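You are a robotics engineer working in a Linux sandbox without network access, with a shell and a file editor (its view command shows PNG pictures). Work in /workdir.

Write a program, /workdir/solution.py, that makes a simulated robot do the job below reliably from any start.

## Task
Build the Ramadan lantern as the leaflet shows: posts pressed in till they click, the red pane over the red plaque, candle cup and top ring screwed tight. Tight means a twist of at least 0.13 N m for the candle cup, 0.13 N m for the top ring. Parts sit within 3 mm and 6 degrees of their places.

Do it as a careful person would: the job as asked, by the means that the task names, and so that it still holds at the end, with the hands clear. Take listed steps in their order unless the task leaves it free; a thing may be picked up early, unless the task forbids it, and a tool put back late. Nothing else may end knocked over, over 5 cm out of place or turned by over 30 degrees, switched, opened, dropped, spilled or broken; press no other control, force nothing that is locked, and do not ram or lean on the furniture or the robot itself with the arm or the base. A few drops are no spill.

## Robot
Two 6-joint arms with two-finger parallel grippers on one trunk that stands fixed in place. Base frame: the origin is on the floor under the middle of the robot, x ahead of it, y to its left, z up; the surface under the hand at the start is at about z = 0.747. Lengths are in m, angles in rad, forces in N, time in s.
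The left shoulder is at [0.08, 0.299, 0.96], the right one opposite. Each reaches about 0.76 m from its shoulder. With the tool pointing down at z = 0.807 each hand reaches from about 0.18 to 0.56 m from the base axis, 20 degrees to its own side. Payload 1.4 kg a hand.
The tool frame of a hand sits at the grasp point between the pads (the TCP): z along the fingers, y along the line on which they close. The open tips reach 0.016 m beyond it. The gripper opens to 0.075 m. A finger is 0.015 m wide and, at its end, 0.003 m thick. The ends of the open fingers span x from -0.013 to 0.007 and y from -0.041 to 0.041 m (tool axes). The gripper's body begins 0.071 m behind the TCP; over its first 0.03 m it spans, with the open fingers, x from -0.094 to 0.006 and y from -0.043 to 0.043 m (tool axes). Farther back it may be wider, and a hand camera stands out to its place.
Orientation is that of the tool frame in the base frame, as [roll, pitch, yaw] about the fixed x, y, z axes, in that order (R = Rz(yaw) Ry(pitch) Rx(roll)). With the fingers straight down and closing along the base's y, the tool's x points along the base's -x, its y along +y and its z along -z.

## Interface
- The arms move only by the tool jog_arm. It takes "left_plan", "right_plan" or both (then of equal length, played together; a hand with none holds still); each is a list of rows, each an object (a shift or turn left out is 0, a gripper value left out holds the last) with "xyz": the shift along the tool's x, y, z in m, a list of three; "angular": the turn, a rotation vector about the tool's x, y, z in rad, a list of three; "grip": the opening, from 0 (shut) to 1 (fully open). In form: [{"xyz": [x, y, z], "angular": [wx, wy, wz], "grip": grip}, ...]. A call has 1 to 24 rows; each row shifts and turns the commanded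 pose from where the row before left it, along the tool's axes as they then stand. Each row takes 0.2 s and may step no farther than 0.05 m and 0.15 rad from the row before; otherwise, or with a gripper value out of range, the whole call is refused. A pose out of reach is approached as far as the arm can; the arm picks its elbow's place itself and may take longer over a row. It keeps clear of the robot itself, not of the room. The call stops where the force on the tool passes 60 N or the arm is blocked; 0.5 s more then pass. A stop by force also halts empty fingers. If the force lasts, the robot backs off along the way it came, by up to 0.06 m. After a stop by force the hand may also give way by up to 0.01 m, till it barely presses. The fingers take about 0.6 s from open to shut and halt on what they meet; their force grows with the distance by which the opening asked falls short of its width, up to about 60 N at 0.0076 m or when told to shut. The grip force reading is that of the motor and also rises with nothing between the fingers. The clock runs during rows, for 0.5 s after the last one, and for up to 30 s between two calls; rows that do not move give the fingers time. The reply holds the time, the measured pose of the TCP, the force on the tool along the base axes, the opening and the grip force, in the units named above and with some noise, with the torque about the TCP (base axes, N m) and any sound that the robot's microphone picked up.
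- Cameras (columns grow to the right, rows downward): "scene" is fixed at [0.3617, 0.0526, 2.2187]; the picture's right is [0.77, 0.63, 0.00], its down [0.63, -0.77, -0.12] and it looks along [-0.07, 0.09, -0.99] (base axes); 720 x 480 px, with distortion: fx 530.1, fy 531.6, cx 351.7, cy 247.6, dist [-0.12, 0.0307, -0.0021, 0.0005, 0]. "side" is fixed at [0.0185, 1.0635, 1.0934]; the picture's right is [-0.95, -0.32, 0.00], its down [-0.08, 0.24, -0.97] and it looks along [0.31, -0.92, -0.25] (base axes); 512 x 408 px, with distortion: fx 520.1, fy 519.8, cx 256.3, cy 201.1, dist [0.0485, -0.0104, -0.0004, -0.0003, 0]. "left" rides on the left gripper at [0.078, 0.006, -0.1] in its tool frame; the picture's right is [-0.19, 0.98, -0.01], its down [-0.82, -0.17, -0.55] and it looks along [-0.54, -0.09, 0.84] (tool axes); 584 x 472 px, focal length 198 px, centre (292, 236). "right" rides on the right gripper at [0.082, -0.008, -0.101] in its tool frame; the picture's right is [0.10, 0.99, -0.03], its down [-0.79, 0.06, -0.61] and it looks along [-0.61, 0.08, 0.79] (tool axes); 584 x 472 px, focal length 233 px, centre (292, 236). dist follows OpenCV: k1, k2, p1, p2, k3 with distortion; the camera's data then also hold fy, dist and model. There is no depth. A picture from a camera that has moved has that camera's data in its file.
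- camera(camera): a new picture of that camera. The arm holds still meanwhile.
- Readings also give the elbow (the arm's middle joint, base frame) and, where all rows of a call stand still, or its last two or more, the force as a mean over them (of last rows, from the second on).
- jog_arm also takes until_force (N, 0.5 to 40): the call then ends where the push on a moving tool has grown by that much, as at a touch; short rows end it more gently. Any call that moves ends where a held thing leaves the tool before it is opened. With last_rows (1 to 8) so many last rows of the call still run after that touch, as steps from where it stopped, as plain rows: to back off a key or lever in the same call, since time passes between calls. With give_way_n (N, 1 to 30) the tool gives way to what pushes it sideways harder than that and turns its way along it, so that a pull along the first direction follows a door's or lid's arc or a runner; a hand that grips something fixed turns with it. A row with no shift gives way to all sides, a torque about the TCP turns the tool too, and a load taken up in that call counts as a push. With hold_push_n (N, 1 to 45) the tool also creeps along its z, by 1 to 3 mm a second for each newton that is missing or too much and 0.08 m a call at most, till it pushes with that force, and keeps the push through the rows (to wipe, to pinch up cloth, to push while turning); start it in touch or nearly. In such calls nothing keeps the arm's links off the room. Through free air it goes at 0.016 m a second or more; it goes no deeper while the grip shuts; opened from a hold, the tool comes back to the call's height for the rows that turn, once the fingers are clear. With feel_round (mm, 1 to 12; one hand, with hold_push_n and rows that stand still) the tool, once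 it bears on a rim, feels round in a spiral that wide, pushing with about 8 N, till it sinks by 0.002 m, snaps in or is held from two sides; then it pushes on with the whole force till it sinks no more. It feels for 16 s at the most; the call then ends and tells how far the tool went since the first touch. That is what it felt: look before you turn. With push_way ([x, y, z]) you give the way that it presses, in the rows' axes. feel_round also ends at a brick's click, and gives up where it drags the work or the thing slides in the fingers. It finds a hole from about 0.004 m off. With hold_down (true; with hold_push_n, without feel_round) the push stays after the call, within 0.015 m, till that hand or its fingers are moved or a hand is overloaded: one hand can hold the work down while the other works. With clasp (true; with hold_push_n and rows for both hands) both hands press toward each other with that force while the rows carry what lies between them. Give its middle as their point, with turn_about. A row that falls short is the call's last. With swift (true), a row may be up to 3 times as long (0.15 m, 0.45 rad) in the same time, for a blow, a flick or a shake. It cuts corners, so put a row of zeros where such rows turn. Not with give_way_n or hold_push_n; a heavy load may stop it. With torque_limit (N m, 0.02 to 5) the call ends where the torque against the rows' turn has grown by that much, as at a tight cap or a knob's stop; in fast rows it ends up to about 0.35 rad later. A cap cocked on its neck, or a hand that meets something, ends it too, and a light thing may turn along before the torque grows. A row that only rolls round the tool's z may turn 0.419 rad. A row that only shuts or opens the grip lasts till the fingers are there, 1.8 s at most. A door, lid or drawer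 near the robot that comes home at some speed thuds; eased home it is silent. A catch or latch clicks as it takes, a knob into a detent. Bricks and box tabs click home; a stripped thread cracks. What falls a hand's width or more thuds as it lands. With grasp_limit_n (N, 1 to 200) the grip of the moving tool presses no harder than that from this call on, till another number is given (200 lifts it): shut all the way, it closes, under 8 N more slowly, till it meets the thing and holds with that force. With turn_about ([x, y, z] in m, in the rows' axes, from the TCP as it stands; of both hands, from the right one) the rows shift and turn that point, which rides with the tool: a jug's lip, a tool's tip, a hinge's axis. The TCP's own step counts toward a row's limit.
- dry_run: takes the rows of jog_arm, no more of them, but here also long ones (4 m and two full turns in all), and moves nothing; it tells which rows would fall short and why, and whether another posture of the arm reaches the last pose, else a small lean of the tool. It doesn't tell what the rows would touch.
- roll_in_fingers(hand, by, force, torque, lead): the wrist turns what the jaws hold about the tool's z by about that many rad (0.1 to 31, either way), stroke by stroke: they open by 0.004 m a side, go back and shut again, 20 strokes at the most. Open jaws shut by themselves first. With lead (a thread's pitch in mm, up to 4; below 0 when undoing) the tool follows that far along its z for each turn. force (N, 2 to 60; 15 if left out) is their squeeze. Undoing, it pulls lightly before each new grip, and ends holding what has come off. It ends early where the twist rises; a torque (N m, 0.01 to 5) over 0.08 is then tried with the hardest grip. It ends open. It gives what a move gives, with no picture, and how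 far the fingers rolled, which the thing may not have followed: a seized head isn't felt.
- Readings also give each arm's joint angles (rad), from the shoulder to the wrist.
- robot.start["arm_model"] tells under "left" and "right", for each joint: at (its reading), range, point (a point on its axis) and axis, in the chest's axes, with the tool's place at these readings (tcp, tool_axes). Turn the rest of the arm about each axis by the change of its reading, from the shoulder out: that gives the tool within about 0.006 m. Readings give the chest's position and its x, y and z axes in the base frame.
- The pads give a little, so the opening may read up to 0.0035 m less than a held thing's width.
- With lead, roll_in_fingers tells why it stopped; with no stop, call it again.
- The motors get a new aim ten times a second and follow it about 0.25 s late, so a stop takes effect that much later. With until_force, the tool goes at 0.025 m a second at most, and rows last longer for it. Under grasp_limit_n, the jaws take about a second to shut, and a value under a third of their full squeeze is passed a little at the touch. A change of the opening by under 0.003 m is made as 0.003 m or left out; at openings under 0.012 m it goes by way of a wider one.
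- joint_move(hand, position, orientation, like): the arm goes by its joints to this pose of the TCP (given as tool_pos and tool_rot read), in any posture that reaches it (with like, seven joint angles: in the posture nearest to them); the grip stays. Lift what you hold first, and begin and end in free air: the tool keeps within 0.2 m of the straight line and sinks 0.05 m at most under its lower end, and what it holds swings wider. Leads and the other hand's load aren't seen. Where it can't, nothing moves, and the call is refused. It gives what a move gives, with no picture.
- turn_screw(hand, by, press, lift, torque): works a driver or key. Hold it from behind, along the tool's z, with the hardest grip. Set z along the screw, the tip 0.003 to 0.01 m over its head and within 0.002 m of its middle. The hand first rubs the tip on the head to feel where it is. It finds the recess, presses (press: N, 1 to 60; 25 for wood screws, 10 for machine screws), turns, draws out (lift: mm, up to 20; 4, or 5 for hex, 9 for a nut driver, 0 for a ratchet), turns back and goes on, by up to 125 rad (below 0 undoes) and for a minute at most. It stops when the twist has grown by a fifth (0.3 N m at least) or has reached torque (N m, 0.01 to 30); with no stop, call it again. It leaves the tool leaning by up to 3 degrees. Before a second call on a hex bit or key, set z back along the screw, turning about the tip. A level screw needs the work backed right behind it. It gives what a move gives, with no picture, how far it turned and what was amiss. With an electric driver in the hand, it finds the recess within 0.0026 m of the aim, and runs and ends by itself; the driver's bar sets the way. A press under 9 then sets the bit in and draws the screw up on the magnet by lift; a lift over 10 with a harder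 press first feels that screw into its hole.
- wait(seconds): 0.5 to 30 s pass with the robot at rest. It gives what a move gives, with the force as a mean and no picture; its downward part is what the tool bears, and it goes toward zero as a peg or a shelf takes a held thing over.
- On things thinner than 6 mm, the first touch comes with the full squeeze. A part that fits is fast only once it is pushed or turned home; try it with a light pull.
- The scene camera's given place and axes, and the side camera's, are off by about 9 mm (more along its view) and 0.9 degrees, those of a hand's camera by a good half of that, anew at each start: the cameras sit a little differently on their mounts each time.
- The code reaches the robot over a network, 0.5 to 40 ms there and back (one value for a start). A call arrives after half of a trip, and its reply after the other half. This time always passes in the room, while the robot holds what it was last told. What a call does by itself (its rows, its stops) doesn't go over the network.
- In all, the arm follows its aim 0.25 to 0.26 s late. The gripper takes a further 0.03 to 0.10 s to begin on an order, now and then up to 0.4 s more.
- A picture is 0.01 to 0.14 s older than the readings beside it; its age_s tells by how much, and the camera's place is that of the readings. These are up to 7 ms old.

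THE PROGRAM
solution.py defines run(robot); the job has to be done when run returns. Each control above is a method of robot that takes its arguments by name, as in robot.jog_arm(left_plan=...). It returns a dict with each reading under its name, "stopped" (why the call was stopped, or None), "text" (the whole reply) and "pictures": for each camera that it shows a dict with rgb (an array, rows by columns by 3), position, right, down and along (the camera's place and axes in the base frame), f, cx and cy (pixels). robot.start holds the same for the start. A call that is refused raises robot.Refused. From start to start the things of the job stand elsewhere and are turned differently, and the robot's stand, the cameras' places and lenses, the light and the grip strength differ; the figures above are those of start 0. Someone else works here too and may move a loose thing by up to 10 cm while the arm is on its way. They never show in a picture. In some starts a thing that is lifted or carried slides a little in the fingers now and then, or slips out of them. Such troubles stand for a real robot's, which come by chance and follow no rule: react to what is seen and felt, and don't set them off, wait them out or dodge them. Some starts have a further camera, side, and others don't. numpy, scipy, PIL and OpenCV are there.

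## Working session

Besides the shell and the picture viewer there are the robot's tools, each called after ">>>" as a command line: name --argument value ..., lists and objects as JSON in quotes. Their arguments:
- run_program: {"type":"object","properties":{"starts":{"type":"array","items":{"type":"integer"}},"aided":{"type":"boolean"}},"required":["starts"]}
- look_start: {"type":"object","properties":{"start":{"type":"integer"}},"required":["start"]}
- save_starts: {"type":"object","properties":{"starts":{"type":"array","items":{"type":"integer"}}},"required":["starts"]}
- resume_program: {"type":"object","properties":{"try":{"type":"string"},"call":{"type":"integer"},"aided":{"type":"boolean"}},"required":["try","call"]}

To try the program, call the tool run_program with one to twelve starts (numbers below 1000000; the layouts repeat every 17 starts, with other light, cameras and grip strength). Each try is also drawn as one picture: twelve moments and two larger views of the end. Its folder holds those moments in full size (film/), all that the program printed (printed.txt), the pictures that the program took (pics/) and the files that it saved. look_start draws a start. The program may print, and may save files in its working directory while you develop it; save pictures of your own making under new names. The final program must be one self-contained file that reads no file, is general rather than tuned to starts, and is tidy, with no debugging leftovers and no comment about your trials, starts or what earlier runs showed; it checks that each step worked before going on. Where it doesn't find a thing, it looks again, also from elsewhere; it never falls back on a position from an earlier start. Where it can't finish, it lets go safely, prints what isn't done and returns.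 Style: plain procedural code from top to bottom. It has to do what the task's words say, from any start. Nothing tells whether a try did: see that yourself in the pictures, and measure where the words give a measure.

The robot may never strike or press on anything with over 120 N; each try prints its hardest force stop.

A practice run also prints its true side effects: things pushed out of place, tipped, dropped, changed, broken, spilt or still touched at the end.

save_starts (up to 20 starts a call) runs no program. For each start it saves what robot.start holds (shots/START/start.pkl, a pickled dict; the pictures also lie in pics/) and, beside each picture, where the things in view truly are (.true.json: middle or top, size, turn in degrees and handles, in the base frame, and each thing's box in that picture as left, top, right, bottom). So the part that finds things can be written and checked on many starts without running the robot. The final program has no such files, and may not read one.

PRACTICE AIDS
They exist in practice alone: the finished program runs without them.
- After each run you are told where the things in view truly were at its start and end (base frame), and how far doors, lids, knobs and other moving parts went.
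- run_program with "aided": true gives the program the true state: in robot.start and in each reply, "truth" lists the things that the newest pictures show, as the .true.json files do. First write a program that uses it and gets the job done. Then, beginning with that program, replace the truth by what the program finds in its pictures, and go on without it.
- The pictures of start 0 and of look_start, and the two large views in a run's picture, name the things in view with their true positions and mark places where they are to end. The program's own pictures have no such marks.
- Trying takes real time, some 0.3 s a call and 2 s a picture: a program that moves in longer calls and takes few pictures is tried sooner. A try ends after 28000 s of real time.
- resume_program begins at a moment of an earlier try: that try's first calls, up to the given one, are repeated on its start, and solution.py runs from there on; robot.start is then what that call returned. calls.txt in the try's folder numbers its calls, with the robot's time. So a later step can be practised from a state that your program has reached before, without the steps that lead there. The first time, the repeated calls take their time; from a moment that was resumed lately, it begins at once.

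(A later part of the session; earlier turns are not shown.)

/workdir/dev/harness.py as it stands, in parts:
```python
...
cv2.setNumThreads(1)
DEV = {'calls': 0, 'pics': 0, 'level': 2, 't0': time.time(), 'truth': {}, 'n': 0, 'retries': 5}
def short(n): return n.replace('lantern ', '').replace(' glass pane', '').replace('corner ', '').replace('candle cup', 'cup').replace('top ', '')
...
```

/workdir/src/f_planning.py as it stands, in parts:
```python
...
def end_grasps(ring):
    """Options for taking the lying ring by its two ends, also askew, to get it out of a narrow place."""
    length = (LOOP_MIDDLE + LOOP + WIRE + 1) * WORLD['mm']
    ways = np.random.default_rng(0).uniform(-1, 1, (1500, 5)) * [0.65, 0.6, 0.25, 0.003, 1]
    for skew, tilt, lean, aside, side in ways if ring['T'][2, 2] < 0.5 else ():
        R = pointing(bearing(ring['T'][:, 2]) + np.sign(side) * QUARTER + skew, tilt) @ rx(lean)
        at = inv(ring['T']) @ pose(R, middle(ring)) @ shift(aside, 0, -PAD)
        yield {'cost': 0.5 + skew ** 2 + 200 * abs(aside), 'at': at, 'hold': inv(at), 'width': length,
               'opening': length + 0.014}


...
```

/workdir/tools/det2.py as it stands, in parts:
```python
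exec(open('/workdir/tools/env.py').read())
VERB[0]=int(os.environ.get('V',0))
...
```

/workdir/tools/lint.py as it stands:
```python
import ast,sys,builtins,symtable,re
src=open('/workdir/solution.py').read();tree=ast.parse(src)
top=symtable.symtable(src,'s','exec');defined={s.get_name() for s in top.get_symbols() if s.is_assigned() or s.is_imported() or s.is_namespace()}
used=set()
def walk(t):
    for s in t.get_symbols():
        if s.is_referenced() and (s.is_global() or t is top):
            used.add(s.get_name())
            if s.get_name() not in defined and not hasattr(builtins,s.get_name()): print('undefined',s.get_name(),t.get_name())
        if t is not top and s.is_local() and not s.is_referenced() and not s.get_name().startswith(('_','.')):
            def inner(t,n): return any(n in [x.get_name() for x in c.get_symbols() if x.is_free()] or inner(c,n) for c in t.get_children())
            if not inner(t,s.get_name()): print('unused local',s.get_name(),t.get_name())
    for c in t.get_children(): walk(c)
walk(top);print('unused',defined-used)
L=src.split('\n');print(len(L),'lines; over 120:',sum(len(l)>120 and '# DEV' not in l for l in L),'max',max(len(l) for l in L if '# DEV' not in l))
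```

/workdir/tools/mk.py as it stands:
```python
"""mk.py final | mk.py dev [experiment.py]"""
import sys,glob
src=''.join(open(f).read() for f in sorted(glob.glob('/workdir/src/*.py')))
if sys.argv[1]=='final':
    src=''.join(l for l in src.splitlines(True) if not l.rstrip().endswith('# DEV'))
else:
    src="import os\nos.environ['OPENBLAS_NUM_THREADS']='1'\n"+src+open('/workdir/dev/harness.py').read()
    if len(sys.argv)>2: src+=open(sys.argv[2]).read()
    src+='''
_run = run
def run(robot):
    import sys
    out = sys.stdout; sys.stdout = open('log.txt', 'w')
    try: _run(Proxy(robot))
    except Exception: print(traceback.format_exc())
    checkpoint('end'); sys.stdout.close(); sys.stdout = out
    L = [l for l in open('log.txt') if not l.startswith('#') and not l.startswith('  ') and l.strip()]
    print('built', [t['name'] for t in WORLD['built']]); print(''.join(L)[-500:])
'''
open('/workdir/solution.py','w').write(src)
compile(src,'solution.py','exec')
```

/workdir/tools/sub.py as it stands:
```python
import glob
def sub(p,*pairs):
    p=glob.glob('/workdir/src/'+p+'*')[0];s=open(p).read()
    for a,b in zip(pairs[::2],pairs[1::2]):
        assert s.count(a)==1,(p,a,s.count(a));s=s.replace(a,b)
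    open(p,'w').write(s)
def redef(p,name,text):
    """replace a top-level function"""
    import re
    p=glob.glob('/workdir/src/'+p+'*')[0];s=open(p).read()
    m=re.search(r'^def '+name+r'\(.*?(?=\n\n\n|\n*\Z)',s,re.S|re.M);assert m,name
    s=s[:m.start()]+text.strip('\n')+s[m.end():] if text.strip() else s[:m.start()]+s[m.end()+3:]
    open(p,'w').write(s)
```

```bash
cd /workdir && (timeout 560 python3 tools/t3.py 0 1 2 3 4 5 6 7 > view/t3a.txt 2>&1 &  timeout 560 python3 tools/t3.py 8 9 10 11 12 13 14 15 16 > view/t3b.txt 2>&1; wait); cat view/t3a.txt view/t3b.txt | cut -c1-260
```

```text
0 38 cupstroke 3.6 [26s move 40 r [320, 484]] ye 1.7r25@100 gr 1.0r25 bl 1.7r35@100 re 1.0l25 ri 3.0l69 gap3.0 y0.13 stroke 3.6
1 19 cupstroke 3.6 [6s move 161 r [336, 460]] gr 1.6r35@100 ye 0.7r25 bl 2.0r35 ri 3.6l137@23 gap8.1 y0.01 lay 2.8 l77 up-0.3 (6s) stroke 3.2
2 24 cupstroke 3.6 [14s move 149 r [448, 386]] gr 0.7r25 bl 2.0r24@100 ye 0.8r25 re 0.7r25 ri 2.6l75 stroke 2.8
3 24 cupstroke 3.6 [8s move 85 r [352, 739]] gr 2.4l45@100 bl 2.1l45@100 ye 1.5l35@100 re 4.0l67 gap31.8 y-0.01 ->r68(4s) ->l35(2s) ri 2.3l82 stroke 3.6
4 23 cupstroke 3.6 [7s move 104 r [348, 784]] ca 4.7l63 gap2.1 y-0.00 ye 3.1l45@100 gap21.6 y0.00 gr 3.9l67 gap18.2 y0.00 ->r86@62(1s) ->l15(1s) bl 3.6l60 gap17.8 y0.00 ->r68@62(2s) ->l35(2s) re 2.6l45@100 ri 2.9l-58 stroke 3.2
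5 47 cupstroke 3.6 [26s move 160 r [353, 437]] gr 2.4r24@100 bl 1.4r25 ye 1.1r15 re 1.0r15 ri 4.7l137@23 gap-1.1 y0.01 lay 2.4 r75 up-0.2 (3s) stroke 3.6
6 10 cupstroke 3.6 [6s move 89 r [330, 825]] bl 0.7l25 ye 2.3l45@100 gr 0.8l25 re 1.8l35 ri 2.0l75 stroke 3.6
7 17 cupstroke 3.6 [10s move 178 r [373, 460]] bl 1.0r25 gr 1.5r35@100 re 1.5r35@100 ri 5.2l-90 gap3.7 y0.00 lay 2.1 l82 up-0.2 (2s) stroke 2.8
8 37 cupstroke 3.6 [16s move 63 r [331, 780]] bl 1.5l27 ye 0.8l25 gr 3.3l52@100 gap29.6 y0.00 re 1.7l35 ri 6.2l53@23 gap-3.1 y-0.14 lay 2.8 l72 up0.1 (9s) stroke 3.2
9 39 cupstroke 3.6 [12s move 77 r [338, 768]] ca 0.9l45 ye 4.8l50 gap9.3 y-0.00 ->r-73(5s) ->l27(4s) gr 2.1l45@100 bl 5.1l68s11 gap12.1 y-0.00 ->r68(6s) ->l35(2s) re 1.6l35@100 ri 2.2l82 stroke 3.0
10 40 cupstroke 3.6 [23s move 126 r [353, 391]] ye 1.9r24@100 bl 0.7r25 re 1.2r25 ri 2.2l75 stroke 2.8
11 36 cupstroke 3.6 [18s move 147 r [344, 407]] ye 2.3r35@100 gr 1.1r25 re 0.8r25 ri 4.0l144@23 gap4.3 y-0.01 lay 3.4 l82 up-0.2 (8s) stroke 3.2
12 12 cupstroke 2.0 [7s move 168 r [385, 476]] ye 2.0r35@100 gr 1.6r35@100 bl 1.0r25 re 0.9r25 ri 2.3l82 stroke 3.2
13 16 cupstroke 3.6 [9s move 149 r [368, 444]] bl 1.2r25 gr 0.9r25 ye 0.9r25 re 0.9r25 ri 2.3l90 stroke 3.6
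14 18 cupstroke 3.6 [11s move 130 r [357, 415]] gr 1.4r25@100 bl 1.0r25 ye 1.0r25 re 1.0r25 ri 3.1l82 gap2.7 y0.13 stroke 3.6
15 18 cupstroke 3.6 [11s move 160 r [348, 400]] bl 0.9r15 ye 0.9r25 gr 0.8r25 re 0.8r25 ri 2.8l-60 stroke 3.6
16 27 cupstroke 3.6 [17s move 194 r [350, 433]] gr 0.8r25 bl 0.7r25 ye 1.1r25 re 0.7r25 ri 2.4l82 stroke 3.2
```

```bash
cd /workdir && python3 - <<'EOF'
import sys; sys.path.insert(0,'/workdir/tools')
from sub import *
sub('f_',"'cost': 0.5 + skew ** 2","'cost': 1.2 + skew ** 2")
EOF
cat tools/det2.py; (timeout 570 python3 tools/det2.py runs/040_start10{0,1,2,3,4,5} > view/d2a.txt 2>&1 &  timeout 570 python3 tools/det2.py runs/040_start1{06,07,08,09,10,11} > view/d2b.txt 2>&1; wait); cat view/d2a.txt view/d2b.txt | cut -c1-260
```

```text
exec(open('/workdir/tools/env.py').read())
VERB[0]=int(os.environ.get('V',0))
for d in sys.argv[1:]:
    true={}
    for n in PARTS:
        F=sorted(glob.glob(f"{d}/keep_*closer{n.replace(' ','')}.pkl"))
        for f in F:
            load_state(f)
            if not THINGS[n].get('gone') or len(F)==1 or 1: true.setdefault(n.split()[0],[]).append(middle(THINGS[n]))
    views=load_keep(glob.glob(d+'/keep_*survey.pkl')[0]);load_state(d+'/state_survey.pkl');place_views(views)
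    old={n:THINGS.pop(n,None) for n in PARTS};t=time.time()
    find_parts(PARTS, views, bench())
    find_parts([name for name in PARTS if name not in THINGS or THINGS[name]['gone']], views, bench())
    def rep(T):
        out=[]
        for n in PARTS:
            if not T.get(n): out.append(n+' MISSING');continue
            e=min([norm(middle(T[n])-p) for p in true.get(n.split()[0],[])] or [np.nan])*1000
            if not e<15 or T[n]['score']<0.78: out.append(f"{n} {T[n]['score']:.2f} e{e:.0f}")
        return out
    print(d[5:],round(time.time()-t),'old',rep(old),'new',rep(THINGS),flush=True)
040_start100 38 old ['candle 0.74 e5'] new []
040_start101 39 old [] new []
040_start102 40 old ['roof 1.11 enan', 'post 1 1.06 e88', 'post 2 1.08 e117', 'post 4 1.09 e87', 'red 1.05 enan', 'green 1.18 enan', 'blue 1.19 enan', 'yellow 1.18 enan', 'ring 0.89 enan'] new ['roof 1.11 enan', 'post 1 1.06 e88', 'post 2 1.08 e117', 'post 4 1
040_start103 43 old [] new []
040_start104 42 old [] new []
040_start105 32 old [] new []
040_start106 38 old ['roof 0.93 enan', 'red 1.11 enan', 'green 0.97 enan', 'blue 0.98 enan', 'yellow 1.01 enan', 'ring 0.97 enan'] new ['roof 0.93 enan', 'red 1.11 enan', 'green 0.97 enan', 'blue 0.98 enan', 'yellow 1.01 enan', 'ring 0.97 enan']
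040_start107 38 old [] new []
040_start108 36 old [] new []
040_start109 42 old ['roof 1.14 enan', 'post 2 0.99 e87', 'red 1.14 enan', 'green 1.12 enan', 'blue 1.03 enan', 'yellow 1.11 enan', 'ring 1.16 enan'] new ['roof 1.14 enan', 'post 2 0.99 e87', 'red 1.14 enan', 'green 1.12 enan', 'blue 1.03 enan', 'yellow 1.11 e
040_start110 34 old [] new []
040_start111 32 old [] new []
```

```bash
cd /workdir && sed -i "s/'retries': 5/'retries': 40/" dev/harness.py && python3 tools/mk.py final && python3 tools/lint.py | grep -v "unused local"; python3 tools/mk.py dev; cp -r src view/src_042; df -h /workdir | tail -1
```

```text
unused {'run'}
2234 lines; over 120: 0 max 120
/dev/vda        252G  8.7G   73G  11% /
```

>>> run_program --starts '[112,113,114,115,116,117,118,119,120,121,122,123]'

```text
start 112: the program ran to its end; ended at 1846 s after 1096 calls; force stops 0; side effects: none; picture: runs/042_start112/film.png
truly, at the start (base frame, m): lantern plinth middle [0.406, 0.001, 0.772], turned -164.0 degrees; lantern candle middle [0.414, -0.228, 0.801], turned -62.0 degrees; red glass pane middle [0.468, -0.346, 0.824], turned 95.0 degrees; blue glass pane middle [0.385, -0.338, 0.824], turned 89.0 degrees; yellow glass pane middle [0.329, -0.364, 0.824], turned -75.0 degrees; green glass pane middle [0.302, -0.354, 0.824], turned -87.0 degrees; lantern roof middle [0.303, -0.195, 0.814], turned 20.0 degrees; candle cup middle [0.494, 0.236, 0.785], turned 14.0 degrees; corner post middle [0.28, 0.468, 0.832], turned -90.0 degrees; corner post middle [0.26, 0.411, 0.831], turned 163.0 degrees; corner post middle [0.352, 0.468, 0.832], turned -90.0 degrees; corner post middle [0.376, 0.395, 0.831], turned 100.0 degrees; top ring middle [0.482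, 0.369, 0.777], turned -158.0 degrees; pane board middle [0.401, -0.289, 0.773], turned -85.0 degrees; small yellow t-shirt middle [0.391, 0.643, 0.793], its own corners (two of the hem, then the upper outer ends) [[0.472, 0.593, 0.762], [0.297, 0.567, 0.765], [0.324, 0.637, 0.761], [0.413, 0.647, 0.761]], the middle of its top edge [0.326, 0.658, 0.762], 18% lying open; post board middle [0.393, 0.365, 0.769], turned -90.0 degrees
truly, at the end (base frame, m): lantern plinth middle [0.299, 0.05, 0.772], turned 173.0 degrees; lantern candle middle [0.299, 0.049, 0.826], turned 23.0 degrees; red glass pane middle [0.304, 0.092, 0.834], turned 173.0 degrees; blue glass pane middle [0.256, 0.055, 0.834], turned -97.0 degrees; yellow glass pane middle [0.294, 0.006, 0.834], turned -7.0 degrees; green glass pane middle [0.342, 0.043, 0.834], turned 83.0 degrees; lantern roof middle [0.3, 0.05, 0.928], turned -7.0 degrees; candle cup middle [0.299, 0.049, 0.795], turned 139.0 degrees; corner post middle [0.337, 0.001, 0.829], turned 173.0 degrees; corner post middle [0.347, 0.087, 0.829], turned 83.0 degrees; corner post middle [0.261, 0.098, 0.829], turned 173.0 degrees; corner post middle [0.251, 0.012, 0.829], turned 83.0 degrees; top ring middle [0.3, 0.05, 0.987], turned -86.0 degrees; small yellow t-shirt middle [0.391, 0.643, 0.793], its own corners (two of the hem, then the upper outer ends) [[0.472, 0.593, 0.762], [0.297, 0.567, 0.765], [0.324, 0.637, 0.761], [0.413, 0.647, 0.761]], the middle of its top edge [0.326, 0.658, 0.762], 18% lying open; washing tub middle [0.399, 0.633, 0.798], turned 2.0 degrees; pane board middle [0.401, -0.289, 0.773], turned -85.0 degrees
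built ['plinth', 'cup', 'candle', 'post 4', 'post 3', 'post 1', 'post 2', 'yellow', 'green', 'blue', 'red', 'roof', 'ring']
Trouble: the ring isn't in the jaws.
The lantern is built.

start 113: the program ran to its end; ended at 1876 s after 1121 calls; force stops 0; side effects: none; picture: runs/042_start113/film.png
truly, at the start (base frame, m): lantern plinth middle [0.39, -0.067, 0.771], turned -1.0 degrees; lantern candle middle [0.429, -0.339, 0.8], turned -29.0 degrees; red glass pane middle [0.386, -0.414, 0.824], turned -77.0 degrees; blue glass pane middle [0.268, -0.394, 0.824], turned 89.0 degrees; yellow glass pane middle [0.35, -0.406, 0.824], turned 90.0 degrees; green glass pane middle [0.231, -0.405, 0.824], turned -90.0 degrees; lantern roof middle [0.292, -0.248, 0.813], turned -49.0 degrees; candle cup middle [0.441, 0.239, 0.784], turned 136.0 degrees; corner post middle [0.321, 0.396, 0.831], turned -94.0 degrees; corner post middle [0.315, 0.324, 0.831], turned -94.0 degrees; corner post middle [0.393, 0.391, 0.831], turned -94.0 degrees; corner post middle [0.365, 0.312, 0.83], turned 83.0 degrees; top ring middle [0.524, 0.362, 0.776], turned 72.0 degrees; pane board middle [0.349, -0.344, 0.772], turned -90.0 degrees; small yellow t-shirt middle [0.455, 0.562, 0.792], its own corners (two of the hem, then the upper outer ends) [[0.528, 0.502, 0.761], [0.352, 0.499, 0.765], [0.387, 0.564, 0.76], [0.476, 0.563, 0.76]], the middle of its top edge [0.392, 0.585, 0.761], 18% lying open; washing tub middle [0.462, 0.552, 0.797], turned -5.0 degrees
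truly, at the end (base frame, m): lantern plinth middle [0.283, 0.043, 0.771], turned -61.0 degrees; lantern candle middle [0.285, 0.043, 0.825], turned 26.0 degrees; red glass pane middle [0.247, 0.023, 0.833], turned 119.0 degrees; blue glass pane middle [0.305, 0.006, 0.833], turned -151.0 degrees; yellow glass pane middle [0.323, 0.064, 0.833], turned -61.0 degrees; green glass pane middle [0.263, 0.08, 0.833], turned 29.0 degrees; lantern roof middle [0.284, 0.043, 0.927], turned 28.0 degrees; corner post middle [0.343, 0.026, 0.828], turned -151.0 degrees; corner post middle [0.267, -0.016, 0.828], turned -151.0 degrees; corner post middle [0.301, 0.102, 0.828], turned -151.0 degrees; corner post middle [0.225, 0.06, 0.828], turned 29.0 degrees; top ring middle [0.284, 0.043, 0.987], turned -117.0 degrees; pane board middle [0.349, -0.344, 0.772], turned -90.0 degrees; small yellow t-shirt middle [0.455, 0.562, 0.792], its own corners (two of the hem, then the upper outer ends) [[0.528, 0.502, 0.761], [0.352, 0.499, 0.765], [0.387, 0.564, 0.76], [0.476, 0.563, 0.76]], the middle of its top edge [0.392, 0.585, 0.761], 18% lying open; washing tub middle [0.462, 0.552, 0.797], turned -5.0 degrees
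built ['plinth', 'cup', 'candle', 'post 3', 'post 2', 'post 4', 'post 1', 'yellow', 'green', 'blue', 'red', 'roof', 'ring']
Trouble: the post 1 has slid in the jaws.
Trouble: the post 1 has slid in the jaws.
The lantern is built.

start 114: the program ran to its end; ended at 1759 s after 1084 calls; force stops 0; side effects: none; picture: runs/042_start114/film.png
truly, at the start (base frame, m): lantern plinth middle [0.53, -0.008, 0.773], turned -39.0 degrees; lantern candle middle [0.655, -0.314, 0.789], turned -14.0 degrees; red glass pane middle [0.41, -0.327, 0.822], turned 70.0 degrees; blue glass pane middle [0.539, -0.369, 0.822], turned 75.0 degrees; yellow glass pane middle [0.358, -0.337, 0.822], turned 75.0 degrees; green glass pane middle [0.461, -0.363, 0.822], turned 68.0 degrees; lantern roof middle [0.436, -0.159, 0.81], turned 80.0 degrees; candle cup middle [0.453, 0.26, 0.786], turned 133.0 degrees; corner post middle [0.347, 0.397, 0.829], turned 103.0 degrees; corner post middle [0.397, 0.304, 0.829], turned 96.0 degrees; corner post middle [0.437, 0.407, 0.83], turned -80.0 degrees; corner post middle [0.464, 0.318, 0.829], turned 84.0 degrees; top ring middle [0.564, 0.347, 0.778], turned -175.0 degrees; post board middle [0.492, 0.319, 0.771], turned -80.0 degrees; pane board middle [0.498, -0.299, 0.774], turned -105.0 degrees
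truly, at the end (base frame, m): lantern plinth middle [0.377, 0.072, 0.773], turned -97.0 degrees; lantern candle middle [0.378, 0.071, 0.824], turned 51.0 degrees; red glass pane middle [0.337, 0.077, 0.831], turned 83.0 degrees; blue glass pane middle [0.372, 0.032, 0.831], turned -7.0 degrees; yellow glass pane middle [0.417, 0.066, 0.831], turned 83.0 degrees; green glass pane middle [0.383, 0.111, 0.831], turned -7.0 degrees; lantern roof middle [0.378, 0.072, 0.918], turned 173.0 degrees; candle cup middle [0.377, 0.072, 0.795], turned -50.0 degrees; corner post middle [0.422, 0.107, 0.827], turned 84.0 degrees; corner post middle [0.412, 0.027, 0.827], turned -7.0 degrees; corner post middle [0.342, 0.117, 0.827], turned 173.0 degrees; corner post middle [0.332, 0.037, 0.827], turned 173.0 degrees; top ring middle [0.378, 0.072, 0.974], turned 12.0 degrees; small yellow t-shirt middle [0.48, 0.593, 0.796], its own corners (two of the hem, then the upper outer ends) [[0.561, 0.544, 0.765], [0.387, 0.515, 0.768], [0.413, 0.585, 0.764], [0.501, 0.597, 0.764]], the middle of its top edge [0.414, 0.607, 0.765], 18% lying open; washing tub middle [0.488, 0.583, 0.804], turned 3.0 degrees; pane board middle [0.498, -0.299, 0.774], turned -105.0 degrees
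built ['plinth', 'cup', 'candle', 'post 4', 'post 3', 'post 2', 'post 1', 'yellow', 'green', 'blue', 'red', 'roof', 'ring']
The lantern is built.

start 115: the program ran to its end; ended at 1775 s after 1071 calls; force stops 0; side effects: none; picture: runs/042_start115/film.png
truly, at the start (base frame, m): lantern plinth middle [0.474, 0.08, 0.757], turned -75.0 degrees; lantern candle middle [0.555, -0.25, 0.784], turned 11.0 degrees; red glass pane middle [0.331, -0.392, 0.807], turned -76.0 degrees; yellow glass pane middle [0.473, -0.338, 0.807], turned 104.0 degrees; blue glass pane middle [0.535, -0.337, 0.807], turned 112.0 degrees; green glass pane middle [0.386, -0.38, 0.807], turned -78.0 degrees; lantern roof middle [0.385, -0.17, 0.795], turned 38.0 degrees; candle cup middle [0.532, 0.45, 0.77], turned -177.0 degrees; corner post middle [0.316, 0.446, 0.814], turned -89.0 degrees; corner post middle [0.344, 0.375, 0.813], turned 105.0 degrees; corner post middle [0.385, 0.447, 0.814], turned 91.0 degrees; corner post middle [0.405, 0.366, 0.813], turned 79.0 degrees; top ring middle [0.452, 0.341, 0.762], turned 104.0 degrees; post board middle [0.425, 0.351, 0.754], turned -89.0 degrees; pane board middle [0.451, -0.303, 0.758], turned -82.0 degrees; lantern leaflet middle [0.714, 0.028, 0.875], turned -88.0 degrees
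truly, at the end (base frame, m): lantern plinth middle [0.327, 0.059, 0.757], turned -85.0 degrees; lantern candle middle [0.328, 0.059, 0.808], turned -93.0 degrees; red glass pane middle [0.287, 0.056, 0.815], turned 95.0 degrees; yellow glass pane middle [0.332, 0.019, 0.815], turned -175.0 degrees; blue glass pane middle [0.369, 0.063, 0.815], turned -85.0 degrees; green glass pane middle [0.323, 0.1, 0.815], turned 6.0 degrees; lantern roof middle [0.328, 0.059, 0.904], turned 5.0 degrees; candle cup middle [0.328, 0.059, 0.779], turned -164.0 degrees; corner post middle [0.372, 0.022, 0.811], turned -174.0 degrees; corner post middle [0.291, 0.015, 0.811], turned 96.0 degrees; corner post middle [0.365, 0.104, 0.811], turned 5.0 degrees; corner post middle [0.283, 0.096, 0.811], turned 5.0 degrees; top ring middle [0.328, 0.059, 0.96], turned 29.0 degrees; small yellow t-shirt middle [0.42, 0.633, 0.779], its own corners (two of the hem, then the upper outer ends) [[0.502, 0.586, 0.748], [0.328, 0.553, 0.752], [0.353, 0.623, 0.747], [0.441, 0.637, 0.747]], the middle of its top edge [0.354, 0.645, 0.748], 18% lying open; washing tub middle [0.428, 0.624, 0.785], turned 4.0 degrees; pane board middle [0.451, -0.303, 0.758], turned -82.0 degrees
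built ['plinth', 'cup', 'candle', 'post 3', 'post 4', 'post 1', 'post 2', 'blue', 'green', 'yellow', 'red', 'roof', 'ring']
Trouble: the roof has slipped out.
The lantern is built.

start 116: the program ran to its end; ended at 1610 s after 1056 calls; force stops 0; side effects: none; picture: runs/042_start116/film.png
truly, at the start (base frame, m): lantern plinth middle [0.44, 0.028, 0.756], turned 122.0 degrees; lantern candle middle [0.519, -0.173, 0.771], turned -142.0 degrees; red glass pane middle [0.406, -0.356, 0.804], turned 94.0 degrees; yellow glass pane middle [0.357, -0.333, 0.804], turned 69.0 degrees; green glass pane middle [0.321, -0.349, 0.804], turned 86.0 degrees; blue glass pane middle [0.462, -0.36, 0.804], turned 87.0 degrees; lantern roof middle [0.314, -0.202, 0.791], turned 13.0 degrees; candle cup middle [0.423, 0.25, 0.768], turned 33.0 degrees; corner post middle [0.332, 0.422, 0.811], turned -92.0 degrees; corner post middle [0.33, 0.356, 0.811], turned -92.0 degrees; corner post middle [0.398, 0.42, 0.811], turned -92.0 degrees; corner post middle [0.396, 0.354, 0.811], turned -92.0 degrees; top ring middle [0.518, 0.449, 0.754], turned 18.0 degrees; pane board middle [0.431, -0.3, 0.757], turned -94.0 degrees; post board middle [0.433, 0.325, 0.753], turned -92.0 degrees; lantern leaflet middle [0.688, 0.084, 0.874], turned -87.0 degrees
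truly, at the end (base frame, m): lantern plinth middle [0.325, 0.057, 0.756], turned 85.0 degrees; lantern candle middle [0.324, 0.056, 0.805], turned 109.0 degrees; red glass pane middle [0.363, 0.053, 0.812], turned -94.0 degrees; yellow glass pane middle [0.327, 0.096, 0.812], turned -4.0 degrees; green glass pane middle [0.285, 0.06, 0.812], turned -94.0 degrees; blue glass pane middle [0.322, 0.017, 0.812], turned 176.0 degrees; lantern roof middle [0.324, 0.057, 0.898], turned 85.0 degrees; candle cup middle [0.324, 0.057, 0.777], turned -44.0 degrees; corner post middle [0.36, 0.014, 0.808], turned 85.0 degrees; corner post middle [0.282, 0.02, 0.808], turned 85.0 degrees; corner post middle [0.288, 0.099, 0.808], turned 85.0 degrees; corner post middle [0.367, 0.093, 0.808], turned 176.0 degrees; top ring middle [0.324, 0.057, 0.952], turned 16.0 degrees; small yellow t-shirt middle [0.436, 0.602, 0.778], its own corners (two of the hem, then the upper outer ends) [[0.515, 0.549, 0.747], [0.339, 0.528, 0.751], [0.368, 0.597, 0.747], [0.457, 0.605, 0.747]], the middle of its top edge [0.371, 0.619, 0.747], 18% lying open; washing tub middle [0.443, 0.592, 0.785], turned 0.0 degrees; pane board middle [0.431, -0.3, 0.757], turned -94.0 degrees
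built ['plinth', 'cup', 'candle', 'post 4', 'post 3', 'post 1', 'post 2', 'green', 'blue', 'yellow', 'red', 'roof', 'ring']
The lantern is built.

start 117: the program ran to its end; ended at 1845 s after 1138 calls; force stops 0; side effects: none; picture: runs/042_start117/film.png
truly, at the start (base frame, m): lantern plinth middle [0.426, 0.122, 0.76], turned -88.0 degrees; lantern candle middle [0.499, -0.416, 0.788], turned -29.0 degrees; red glass pane middle [0.273, -0.348, 0.811], turned -94.0 degrees; green glass pane middle [0.466, -0.349, 0.811], turned 76.0 degrees; blue glass pane middle [0.311, -0.35, 0.811], turned -102.0 degrees; yellow glass pane middle [0.371, -0.35, 0.811], turned 78.0 degrees; lantern roof middle [0.344, -0.22, 0.801], turned 131.0 degrees; candle cup middle [0.415, 0.283, 0.773], turned -146.0 degrees; corner post middle [0.336, 0.428, 0.818], turned 92.0 degrees; corner post middle [0.32, 0.379, 0.819], turned -94.0 degrees; corner post middle [0.388, 0.422, 0.818], turned 81.0 degrees; corner post middle [0.39, 0.374, 0.819], turned -94.0 degrees; top ring middle [0.309, 0.32, 0.764], turned -124.0 degrees; pane board middle [0.392, -0.296, 0.761], turned -94.0 degrees; post board middle [0.429, 0.342, 0.757], turned -94.0 degrees; lantern leaflet middle [0.675, 0.051, 0.877], turned -94.0 degrees
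truly, at the end (base frame, m): lantern plinth middle [0.291, 0.043, 0.76], turned -92.0 degrees; lantern candle middle [0.292, 0.044, 0.812], turned 58.0 degrees; red glass pane middle [0.249, 0.045, 0.82], turned 88.0 degrees; green glass pane middle [0.29, 0.001, 0.82], turned -1.0 degrees; blue glass pane middle [0.334, 0.041, 0.82], turned 88.0 degrees; yellow glass pane middle [0.293, 0.085, 0.82], turned 178.0 degrees; lantern roof middle [0.291, 0.043, 0.912], turned 87.0 degrees; candle cup middle [0.291, 0.043, 0.782], turned -66.0 degrees; corner post middle [0.247, 0.003, 0.816], turned -3.0 degrees; corner post middle [0.332, -0.001, 0.816], turned 175.0 degrees; corner post middle [0.251, 0.087, 0.816], turned -92.0 degrees; corner post middle [0.335, 0.084, 0.816], turned -3.0 degrees; top ring middle [0.291, 0.043, 0.97], turned 130.0 degrees; small yellow t-shirt middle [0.445, 0.615, 0.781], its own corners (two of the hem, then the upper outer ends) [[0.522, 0.559, 0.75], [0.345, 0.547, 0.753], [0.378, 0.614, 0.749], [0.467, 0.617, 0.749]], the middle of its top edge [0.381, 0.636, 0.75], 18% lying open; washing tub middle [0.453, 0.605, 0.784], turned -3.0 degrees; pane board middle [0.392, -0.296, 0.761], turned -94.0 degrees
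built ['plinth', 'cup', 'candle', 'post 2', 'post 4', 'post 1', 'post 3', 'blue', 'yellow', 'green', 'red', 'roof', 'ring']
Trouble: the post 2 has slipped out.
Trouble: the post 2 doesn't go in.
The lantern is built.

start 118: the program ran to its end; ended at 1579 s after 985 calls; force stops 0; side effects: none; picture: runs/042_start118/film.png
truly, at the start (base frame, m): lantern plinth middle [0.489, 0.125, 0.76], turned 99.0 degrees; lantern candle middle [0.516, -0.243, 0.789], turned -150.0 degrees; red glass pane middle [0.382, -0.31, 0.813], turned -97.0 degrees; yellow glass pane middle [0.419, -0.324, 0.813], turned 80.0 degrees; green glass pane middle [0.302, -0.298, 0.813], turned -83.0 degrees; blue glass pane middle [0.264, -0.294, 0.813], turned 83.0 degrees; lantern roof middle [0.353, -0.134, 0.802], turned 51.0 degrees; candle cup middle [0.382, 0.298, 0.774], turned 151.0 degrees; corner post middle [0.35, 0.49, 0.821], turned -96.0 degrees; corner post middle [0.343, 0.418, 0.821], turned -96.0 degrees; corner post middle [0.422, 0.483, 0.821], turned -96.0 degrees; corner post middle [0.415, 0.411, 0.821], turned 84.0 degrees; top ring middle [0.517, 0.38, 0.765], turned 23.0 degrees; pane board middle [0.388, -0.249, 0.761], turned -97.0 degrees; post board middle [0.453, 0.376, 0.757], turned -96.0 degrees
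truly, at the end (base frame, m): lantern plinth middle [0.307, 0.059, 0.76], turned 15.0 degrees; lantern candle middle [0.307, 0.059, 0.814], turned 111.0 degrees; red glass pane middle [0.319, 0.017, 0.822], turned -165.0 degrees; yellow glass pane middle [0.349, 0.071, 0.822], turned -75.0 degrees; green glass pane middle [0.296, 0.102, 0.822], turned -165.0 degrees; blue glass pane middle [0.265, 0.047, 0.822], turned 105.0 degrees; lantern roof middle [0.307, 0.059, 0.916], turned 105.0 degrees; candle cup middle [0.307, 0.059, 0.783], turned -103.0 degrees; corner post middle [0.36, 0.029, 0.818], turned 106.0 degrees; corner post middle [0.277, 0.006, 0.818], turned 106.0 degrees; corner post middle [0.337, 0.113, 0.818], turned 106.0 degrees; corner post middle [0.254, 0.09, 0.818], turned -74.0 degrees; top ring middle [0.307, 0.059, 0.976], turned -141.0 degrees; small yellow t-shirt middle [0.476, 0.653, 0.781], its own corners (two of the hem, then the upper outer ends) [[0.552, 0.595, 0.75], [0.375, 0.587, 0.754], [0.409, 0.653, 0.749], [0.498, 0.655, 0.749]], the middle of its top edge [0.413, 0.675, 0.75], 18% lying open; washing tub middle [0.483, 0.643, 0.784], turned -4.0 degrees; pane board middle [0.388, -0.249, 0.761], turned -97.0 degrees
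built ['plinth', 'cup', 'candle', 'post 3', 'post 4', 'post 1', 'post 2', 'green', 'blue', 'yellow', 'red', 'roof', 'ring']
The lantern is built.

start 119: the program ran to its end; ended at 2304 s after 1083 calls; force stops 0; side effects: fn red is still touched; picture: runs/042_start119/film.png
truly, at the start (base frame, m): lantern plinth middle [0.357, 0.129, 0.761], turned 100.0 degrees; lantern candle middle [0.394, -0.147, 0.788], turned -9.0 degrees; red glass pane middle [0.232, -0.193, 0.809], turned -107.0 degrees; blue glass pane middle [0.422, -0.215, 0.809], turned 86.0 degrees; yellow glass pane middle [0.331, -0.239, 0.809], turned 83.0 degrees; green glass pane middle [0.309, -0.222, 0.809], turned -100.0 degrees; lantern roof middle [0.287, -0.075, 0.8], turned 28.0 degrees; candle cup middle [0.265, 0.347, 0.773], turned -63.0 degrees; corner post middle [0.239, 0.555, 0.816], turned -89.0 degrees; corner post middle [0.242, 0.469, 0.815], turned -99.0 degrees; corner post middle [0.292, 0.574, 0.815], turned 98.0 degrees; corner post middle [0.328, 0.484, 0.815], turned 78.0 degrees; top ring middle [0.403, 0.586, 0.76], turned 19.0 degrees; pane board middle [0.355, -0.173, 0.762], turned -97.0 degrees; post board middle [0.345, 0.463, 0.758], turned -89.0 degrees; lantern leaflet middle [0.604, 0.169, 0.88], turned -89.0 degrees
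truly, at the end (base frame, m): lantern plinth middle [0.323, 0.106, 0.761], turned 98.0 degrees; lantern candle middle [0.323, 0.105, 0.81], turned -177.0 degrees; red glass pane middle [0.214, -0.147, 0.789], turned -123.0 degrees; blue glass pane middle [0.316, 0.144, 0.818], turned 8.0 degrees; yellow glass pane middle [0.283, 0.1, 0.818], turned 98.0 degrees; green glass pane middle [0.328, 0.067, 0.818], turned -172.0 degrees; lantern roof middle [0.291, -0.074, 0.8], turned 30.0 degrees; candle cup middle [0.322, 0.106, 0.782], turned -97.0 degrees; corner post middle [0.289, 0.061, 0.814], turned 98.0 degrees; corner post middle [0.356, 0.151, 0.814], turned -82.0 degrees; corner post middle [0.278, 0.139, 0.814], turned -82.0 degrees; corner post middle [0.367, 0.072, 0.814], turned -82.0 degrees; top ring middle [0.403, 0.586, 0.761], turned 19.0 degrees; post board middle [0.345, 0.463, 0.758], turned -89.0 degrees; small yellow t-shirt middle [0.327, 0.738, 0.784], its own corners (two of the hem, then the upper outer ends) [[0.408, 0.69, 0.753], [0.234, 0.661, 0.756], [0.26, 0.731, 0.752], [0.348, 0.742, 0.752]], the middle of its top edge [0.261, 0.752, 0.753], 18% lying open; washing tub middle [0.335, 0.729, 0.789], turned 3.0 degrees
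built ['plinth', 'cup', 'candle', 'post 2', 'post 4', 'post 1', 'post 3', 'yellow', 'green', 'blue']
the jaws.
Trouble: the red is not to be seen.
Trouble: the red is not to be seen.
Trouble: the red is not to be seen.
Trouble: the red is not to be seen.
Trouble: no hand can take the red.
Trouble: no hand can take the red.
Trouble: no hand can take the red.
Trouble: no hand can take the red.
Trouble: no hand can take the red.
Trouble: no hand can take the red.
Trouble: no hand can take the red.
Trouble: no hand can take the red.
Trouble: no hand can take the red.
Not done: the red, roof, ring.

start 120: the program ran to its end; ended at 1944 s after 1116 calls; force stops 0; side effects: none; picture: runs/042_start120/film.png
truly, at the start (base frame, m): lantern plinth middle [0.449, 0.159, 0.767], turned 58.0 degrees; lantern candle middle [0.562, -0.276, 0.796], turned -27.0 degrees; red glass pane middle [0.439, -0.235, 0.82], turned -90.0 degrees; blue glass pane middle [0.475, -0.229, 0.82], turned 101.0 degrees; green glass pane middle [0.379, -0.235, 0.82], turned 90.0 degrees; yellow glass pane middle [0.319, -0.234, 0.82], turned -90.0 degrees; lantern roof middle [0.405, -0.094, 0.81], turned 7.0 degrees; candle cup middle [0.543, 0.33, 0.781], turned -4.0 degrees; corner post middle [0.321, 0.537, 0.827], turned 175.0 degrees; corner post middle [0.322, 0.486, 0.828], turned -92.0 degrees; corner post middle [0.394, 0.529, 0.827], turned 99.0 degrees; corner post middle [0.372, 0.476, 0.827], turned 76.0 degrees; top ring middle [0.467, 0.442, 0.772], turned 129.0 degrees; pane board middle [0.437, -0.173, 0.769], turned -90.0 degrees; post board middle [0.435, 0.451, 0.764], turned -92.0 degrees; lantern leaflet middle [0.694, 0.135, 0.885],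 turned -90.0 degrees
truly, at the end (base frame, m): lantern plinth middle [0.303, 0.084, 0.767], turned 10.0 degrees; lantern candle middle [0.303, 0.085, 0.821], turned 13.0 degrees; red glass pane middle [0.312, 0.043, 0.829], turned -170.0 degrees; blue glass pane middle [0.346, 0.093, 0.829], turned 100.0 degrees; green glass pane middle [0.295, 0.128, 0.829], turned 10.0 degrees; yellow glass pane middle [0.26, 0.077, 0.829], turned -80.0 degrees; lantern roof middle [0.303, 0.085, 0.923], turned 9.0 degrees; candle cup middle [0.303, 0.085, 0.79], turned 46.0 degrees; corner post middle [0.354, 0.05, 0.825], turned 100.0 degrees; corner post middle [0.339, 0.135, 0.825], turned 10.0 degrees; corner post middle [0.253, 0.12, 0.825], turned 10.0 degrees; corner post middle [0.268, 0.035, 0.825], turned -79.0 degrees; top ring middle [0.303, 0.085, 0.983], turned 84.0 degrees; post board middle [0.435, 0.452, 0.764], turned -92.0 degrees; small yellow t-shirt middle [0.451, 0.727, 0.789], its own corners (two of the hem, then the upper outer ends) [[0.53, 0.673, 0.758], [0.354, 0.654, 0.761], [0.384, 0.723, 0.757], [0.472, 0.729, 0.757]], the middle of its top edge [0.386, 0.744, 0.758], 18% lying open; washing tub middle [0.459, 0.717, 0.796], turned 0.0 degrees
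built ['plinth', 'cup', 'candle', 'post 3', 'post 4', 'post 2', 'post 1', 'green', 'yellow', 'blue', 'red', 'roof', 'ring']
Trouble: the post 3 has slipped out.
Trouble: the post 4 sticks.
Trouble: the ring isn't in the jaws.
The lantern is built.

start 121: the program ran to its end; ended at 1795 s after 1054 calls; force stops 0; side effects: none; picture: runs/042_start121/film.png
truly, at the start (base frame, m): lantern plinth middle [0.471, 0.037, 0.762], turned 42.0 degrees; lantern candle middle [0.556, -0.297, 0.791], turned 171.0 degrees; red glass pane middle [0.482, -0.377, 0.814], turned 90.0 degrees; yellow glass pane middle [0.369, -0.406, 0.814], turned -63.0 degrees; green glass pane middle [0.423, -0.371, 0.814], turned -93.0 degrees; blue glass pane middle [0.338, -0.401, 0.814], turned 107.0 degrees; lantern roof middle [0.348, -0.223, 0.804], turned 58.0 degrees; candle cup middle [0.596, 0.351, 0.775], turned -44.0 degrees; corner post middle [0.365, 0.396, 0.822], turned -95.0 degrees; corner post middle [0.353, 0.3, 0.821], turned -84.0 degrees; corner post middle [0.416, 0.401, 0.821], turned -177.0 degrees; corner post middle [0.417, 0.342, 0.821], turned 91.0 degrees; top ring middle [0.507, 0.298, 0.767], turned -34.0 degrees; small yellow t-shirt middle [0.498, 0.558, 0.784], its own corners (two of the hem, then the upper outer ends) [[0.574, 0.502, 0.752], [0.398, 0.489, 0.756], [0.43, 0.557, 0.752], [0.519, 0.56, 0.752]], the middle of its top edge [0.434, 0.578, 0.753], 18% lying open; pane board middle [0.426, -0.326, 0.763], turned -76.0 degrees; washing tub middle [0.505, 0.548, 0.789], turned -2.0 degrees
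truly, at the end (base frame, m): lantern plinth middle [0.34, -0.007, 0.762], turned 2.0 degrees; lantern candle middle [0.34, -0.006, 0.815], turned 93.0 degrees; red glass pane middle [0.342, -0.049, 0.823], turned -177.0 degrees; yellow glass pane middle [0.383, -0.004, 0.823], turned 92.0 degrees; green glass pane middle [0.338, 0.037, 0.823], turned 3.0 degrees; blue glass pane middle [0.297, -0.008, 0.823], turned -87.0 degrees; lantern roof middle [0.341, -0.007, 0.916], turned 2.0 degrees; candle cup middle [0.34, -0.006, 0.785], turned -12.0 degrees; corner post middle [0.384, -0.047, 0.819], turned -177.0 degrees; corner post middle [0.299, -0.05, 0.819], turned 92.0 degrees; corner post middle [0.381, 0.038, 0.819], turned 93.0 degrees; corner post middle [0.296, 0.035, 0.819], turned 3.0 degrees; top ring middle [0.341, -0.007, 0.975], turned -48.0 degrees; pane board middle [0.426, -0.326, 0.763], turned -76.0 degrees; small yellow t-shirt middle [0.498, 0.558, 0.784], its own corners (two of the hem, then the upper outer ends) [[0.574, 0.502, 0.752], [0.398, 0.489, 0.756], [0.43, 0.557, 0.752], [0.519, 0.56, 0.752]], the middle of its top edge [0.434, 0.578, 0.753], 18% lying open; washing tub middle [0.505, 0.548, 0.789], turned -2.0 degrees
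built ['plinth', 'cup', 'candle', 'post 3', 'post 4', 'post 1', 'post 2', 'green', 'blue', 'yellow', 'red', 'roof', 'ring']
Trouble: the roof has slipped out.
Trouble: the ring has slipped out.
The lantern is built.

start 122: the program ran to its end; ended at 1765 s after 1113 calls; force stops 0; side effects: none; picture: runs/042_start122/film.png
truly, at the start (base frame, m): lantern plinth middle [0.423, 0.258, 0.756], turned -133.0 degrees; lantern candle middle [0.595, 0.085, 0.784], turned 58.0 degrees; red glass pane middle [0.656, 0.048, 0.807], turned -63.0 degrees; yellow glass pane middle [0.528, -0.069, 0.807], turned -50.0 degrees; green glass pane middle [0.626, -0.007, 0.807], turned -41.0 degrees; blue glass pane middle [0.592, -0.032, 0.807], turned -49.0 degrees; lantern roof middle [0.421, 0.076, 0.793], turned -45.0 degrees; candle cup middle [0.288, 0.479, 0.769], turned 174.0 degrees; corner post middle [0.058, 0.547, 0.814], turned 36.0 degrees; corner post middle [0.098, 0.49, 0.814], turned 125.0 degrees; corner post middle [0.115, 0.587, 0.814], turned -55.0 degrees; corner post middle [0.155, 0.53, 0.814], turned 125.0 degrees; top ring middle [0.214, 0.575, 0.76], turned 82.0 degrees; small yellow t-shirt middle [0.021, 0.746, 0.777], its own corners (two of the hem, then the upper outer ends) [[0.115, 0.756, 0.746], [-0.007, 0.628, 0.75], [-0.028, 0.699, 0.746], [0.035, 0.762, 0.746]], the middle of its top edge [-0.04, 0.717, 0.746], 18% lying open; washing tub middle [0.033, 0.743, 0.783], turned 40.0 degrees; post board middle [0.205, 0.528, 0.753], turned -55.0 degrees
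truly, at the end (base frame, m): lantern plinth middle [0.401, 0.356, 0.756], turned -135.0 degrees; lantern candle middle [0.402, 0.356, 0.808], turned 81.0 degrees; red glass pane middle [0.372, 0.385, 0.816], turned 45.0 degrees; yellow glass pane middle [0.372, 0.325, 0.816], turned -45.0 degrees; green glass pane middle [0.432, 0.326, 0.816], turned 45.0 degrees; blue glass pane middle [0.432, 0.385, 0.816], turned -45.0 degrees; lantern roof middle [0.402, 0.356, 0.907], turned -46.0 degrees; candle cup middle [0.402, 0.356, 0.778], turned 91.0 degrees; corner post middle [0.342, 0.355, 0.811], turned -44.0 degrees; corner post middle [0.402, 0.415, 0.811], turned 45.0 degrees; corner post middle [0.402, 0.296, 0.811], turned -135.0 degrees; corner post middle [0.461, 0.356, 0.811], turned 135.0 degrees; top ring middle [0.402, 0.356, 0.965], turned 102.0 degrees; post board middle [0.205, 0.528, 0.753], turned -55.0 degrees; lantern leaflet middle [0.589, 0.456, 0.873], turned -50.0 degrees
built ['plinth', 'cup', 'candle', 'post 2', 'post 1', 'post 4', 'post 3', 'green', 'blue', 'yellow', 'red', 'roof', 'ring']
Trouble: the post 1 has slipped out.
Trouble: the post 1 has slid in the jaws.
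The lantern is built.

start 123: the program ran to its end; ended at 1777 s after 1080 calls; force stops 0; side effects: none; picture: runs/042_start123/film.png
truly, at the start (base frame, m): lantern plinth middle [0.486, 0.422, 0.765], turned -51.0 degrees; lantern candle middle [0.746, 0.223, 0.792], turned -54.0 degrees; red glass pane middle [0.634, 0.019, 0.814], turned -40.0 degrees; blue glass pane middle [0.716, 0.149, 0.814], turned -41.0 degrees; yellow glass pane middle [0.664, 0.074, 0.814], turned 142.0 degrees; green glass pane middle [0.755, 0.182, 0.814], turned 144.0 degrees; lantern roof middle [0.551, 0.177, 0.804], turned 93.0 degrees; candle cup middle [0.27, 0.506, 0.778], turned -80.0 degrees; corner post middle [0.078, 0.598, 0.821], turned -59.0 degrees; corner post middle [0.112, 0.541, 0.821], turned -59.0 degrees; corner post middle [0.143, 0.61, 0.82], turned 34.0 degrees; corner post middle [0.169, 0.576, 0.821], turned -59.0 degrees; top ring middle [0.201, 0.617, 0.77], turned -74.0 degrees; post board middle [0.216, 0.571, 0.762], turned -59.0 degrees; small yellow t-shirt middle [0.001, 0.774, 0.787], its own corners (two of the hem, then the upper outer ends) [[0.092, 0.8, 0.756], [-0.006, 0.653, 0.76], [-0.04, 0.72, 0.756], [0.012, 0.792, 0.756]], the middle of its top edge [-0.055, 0.736, 0.757], 18% lying open; washing tub middle [0.013, 0.774, 0.79], turned 50.0 degrees
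truly, at the end (base frame, m): lantern plinth middle [0.379, 0.404, 0.765], turned -111.0 degrees; lantern candle middle [0.38, 0.404, 0.815], turned -54.0 degrees; red glass pane middle [0.342, 0.419, 0.822], turned 69.0 degrees; blue glass pane middle [0.366, 0.366, 0.822], turned -21.0 degrees; yellow glass pane middle [0.416, 0.389, 0.822], turned -111.0 degrees; green glass pane middle [0.394, 0.44, 0.822], turned 159.0 degrees; lantern roof middle [0.38, 0.403, 0.908], turned 158.0 degrees; candle cup middle [0.38, 0.404, 0.786], turned 46.0 degrees; corner post middle [0.431, 0.426, 0.818], turned 159.0 degrees; corner post middle [0.403, 0.352, 0.818], turned 159.0 degrees; corner post middle [0.357, 0.455, 0.818], turned -21.0 degrees; corner post middle [0.328, 0.381, 0.818], turned 159.0 degrees; top ring middle [0.38, 0.403, 0.963], turned 44.0 degrees; post board middle [0.216, 0.571, 0.762], turned -59.0 degrees
built ['plinth', 'cup', 'candle', 'post 1', 'post 4', 'post 2', 'post 3', 'yellow', 'green', 'blue', 'red', 'roof', 'ring']
The lantern is built.
```

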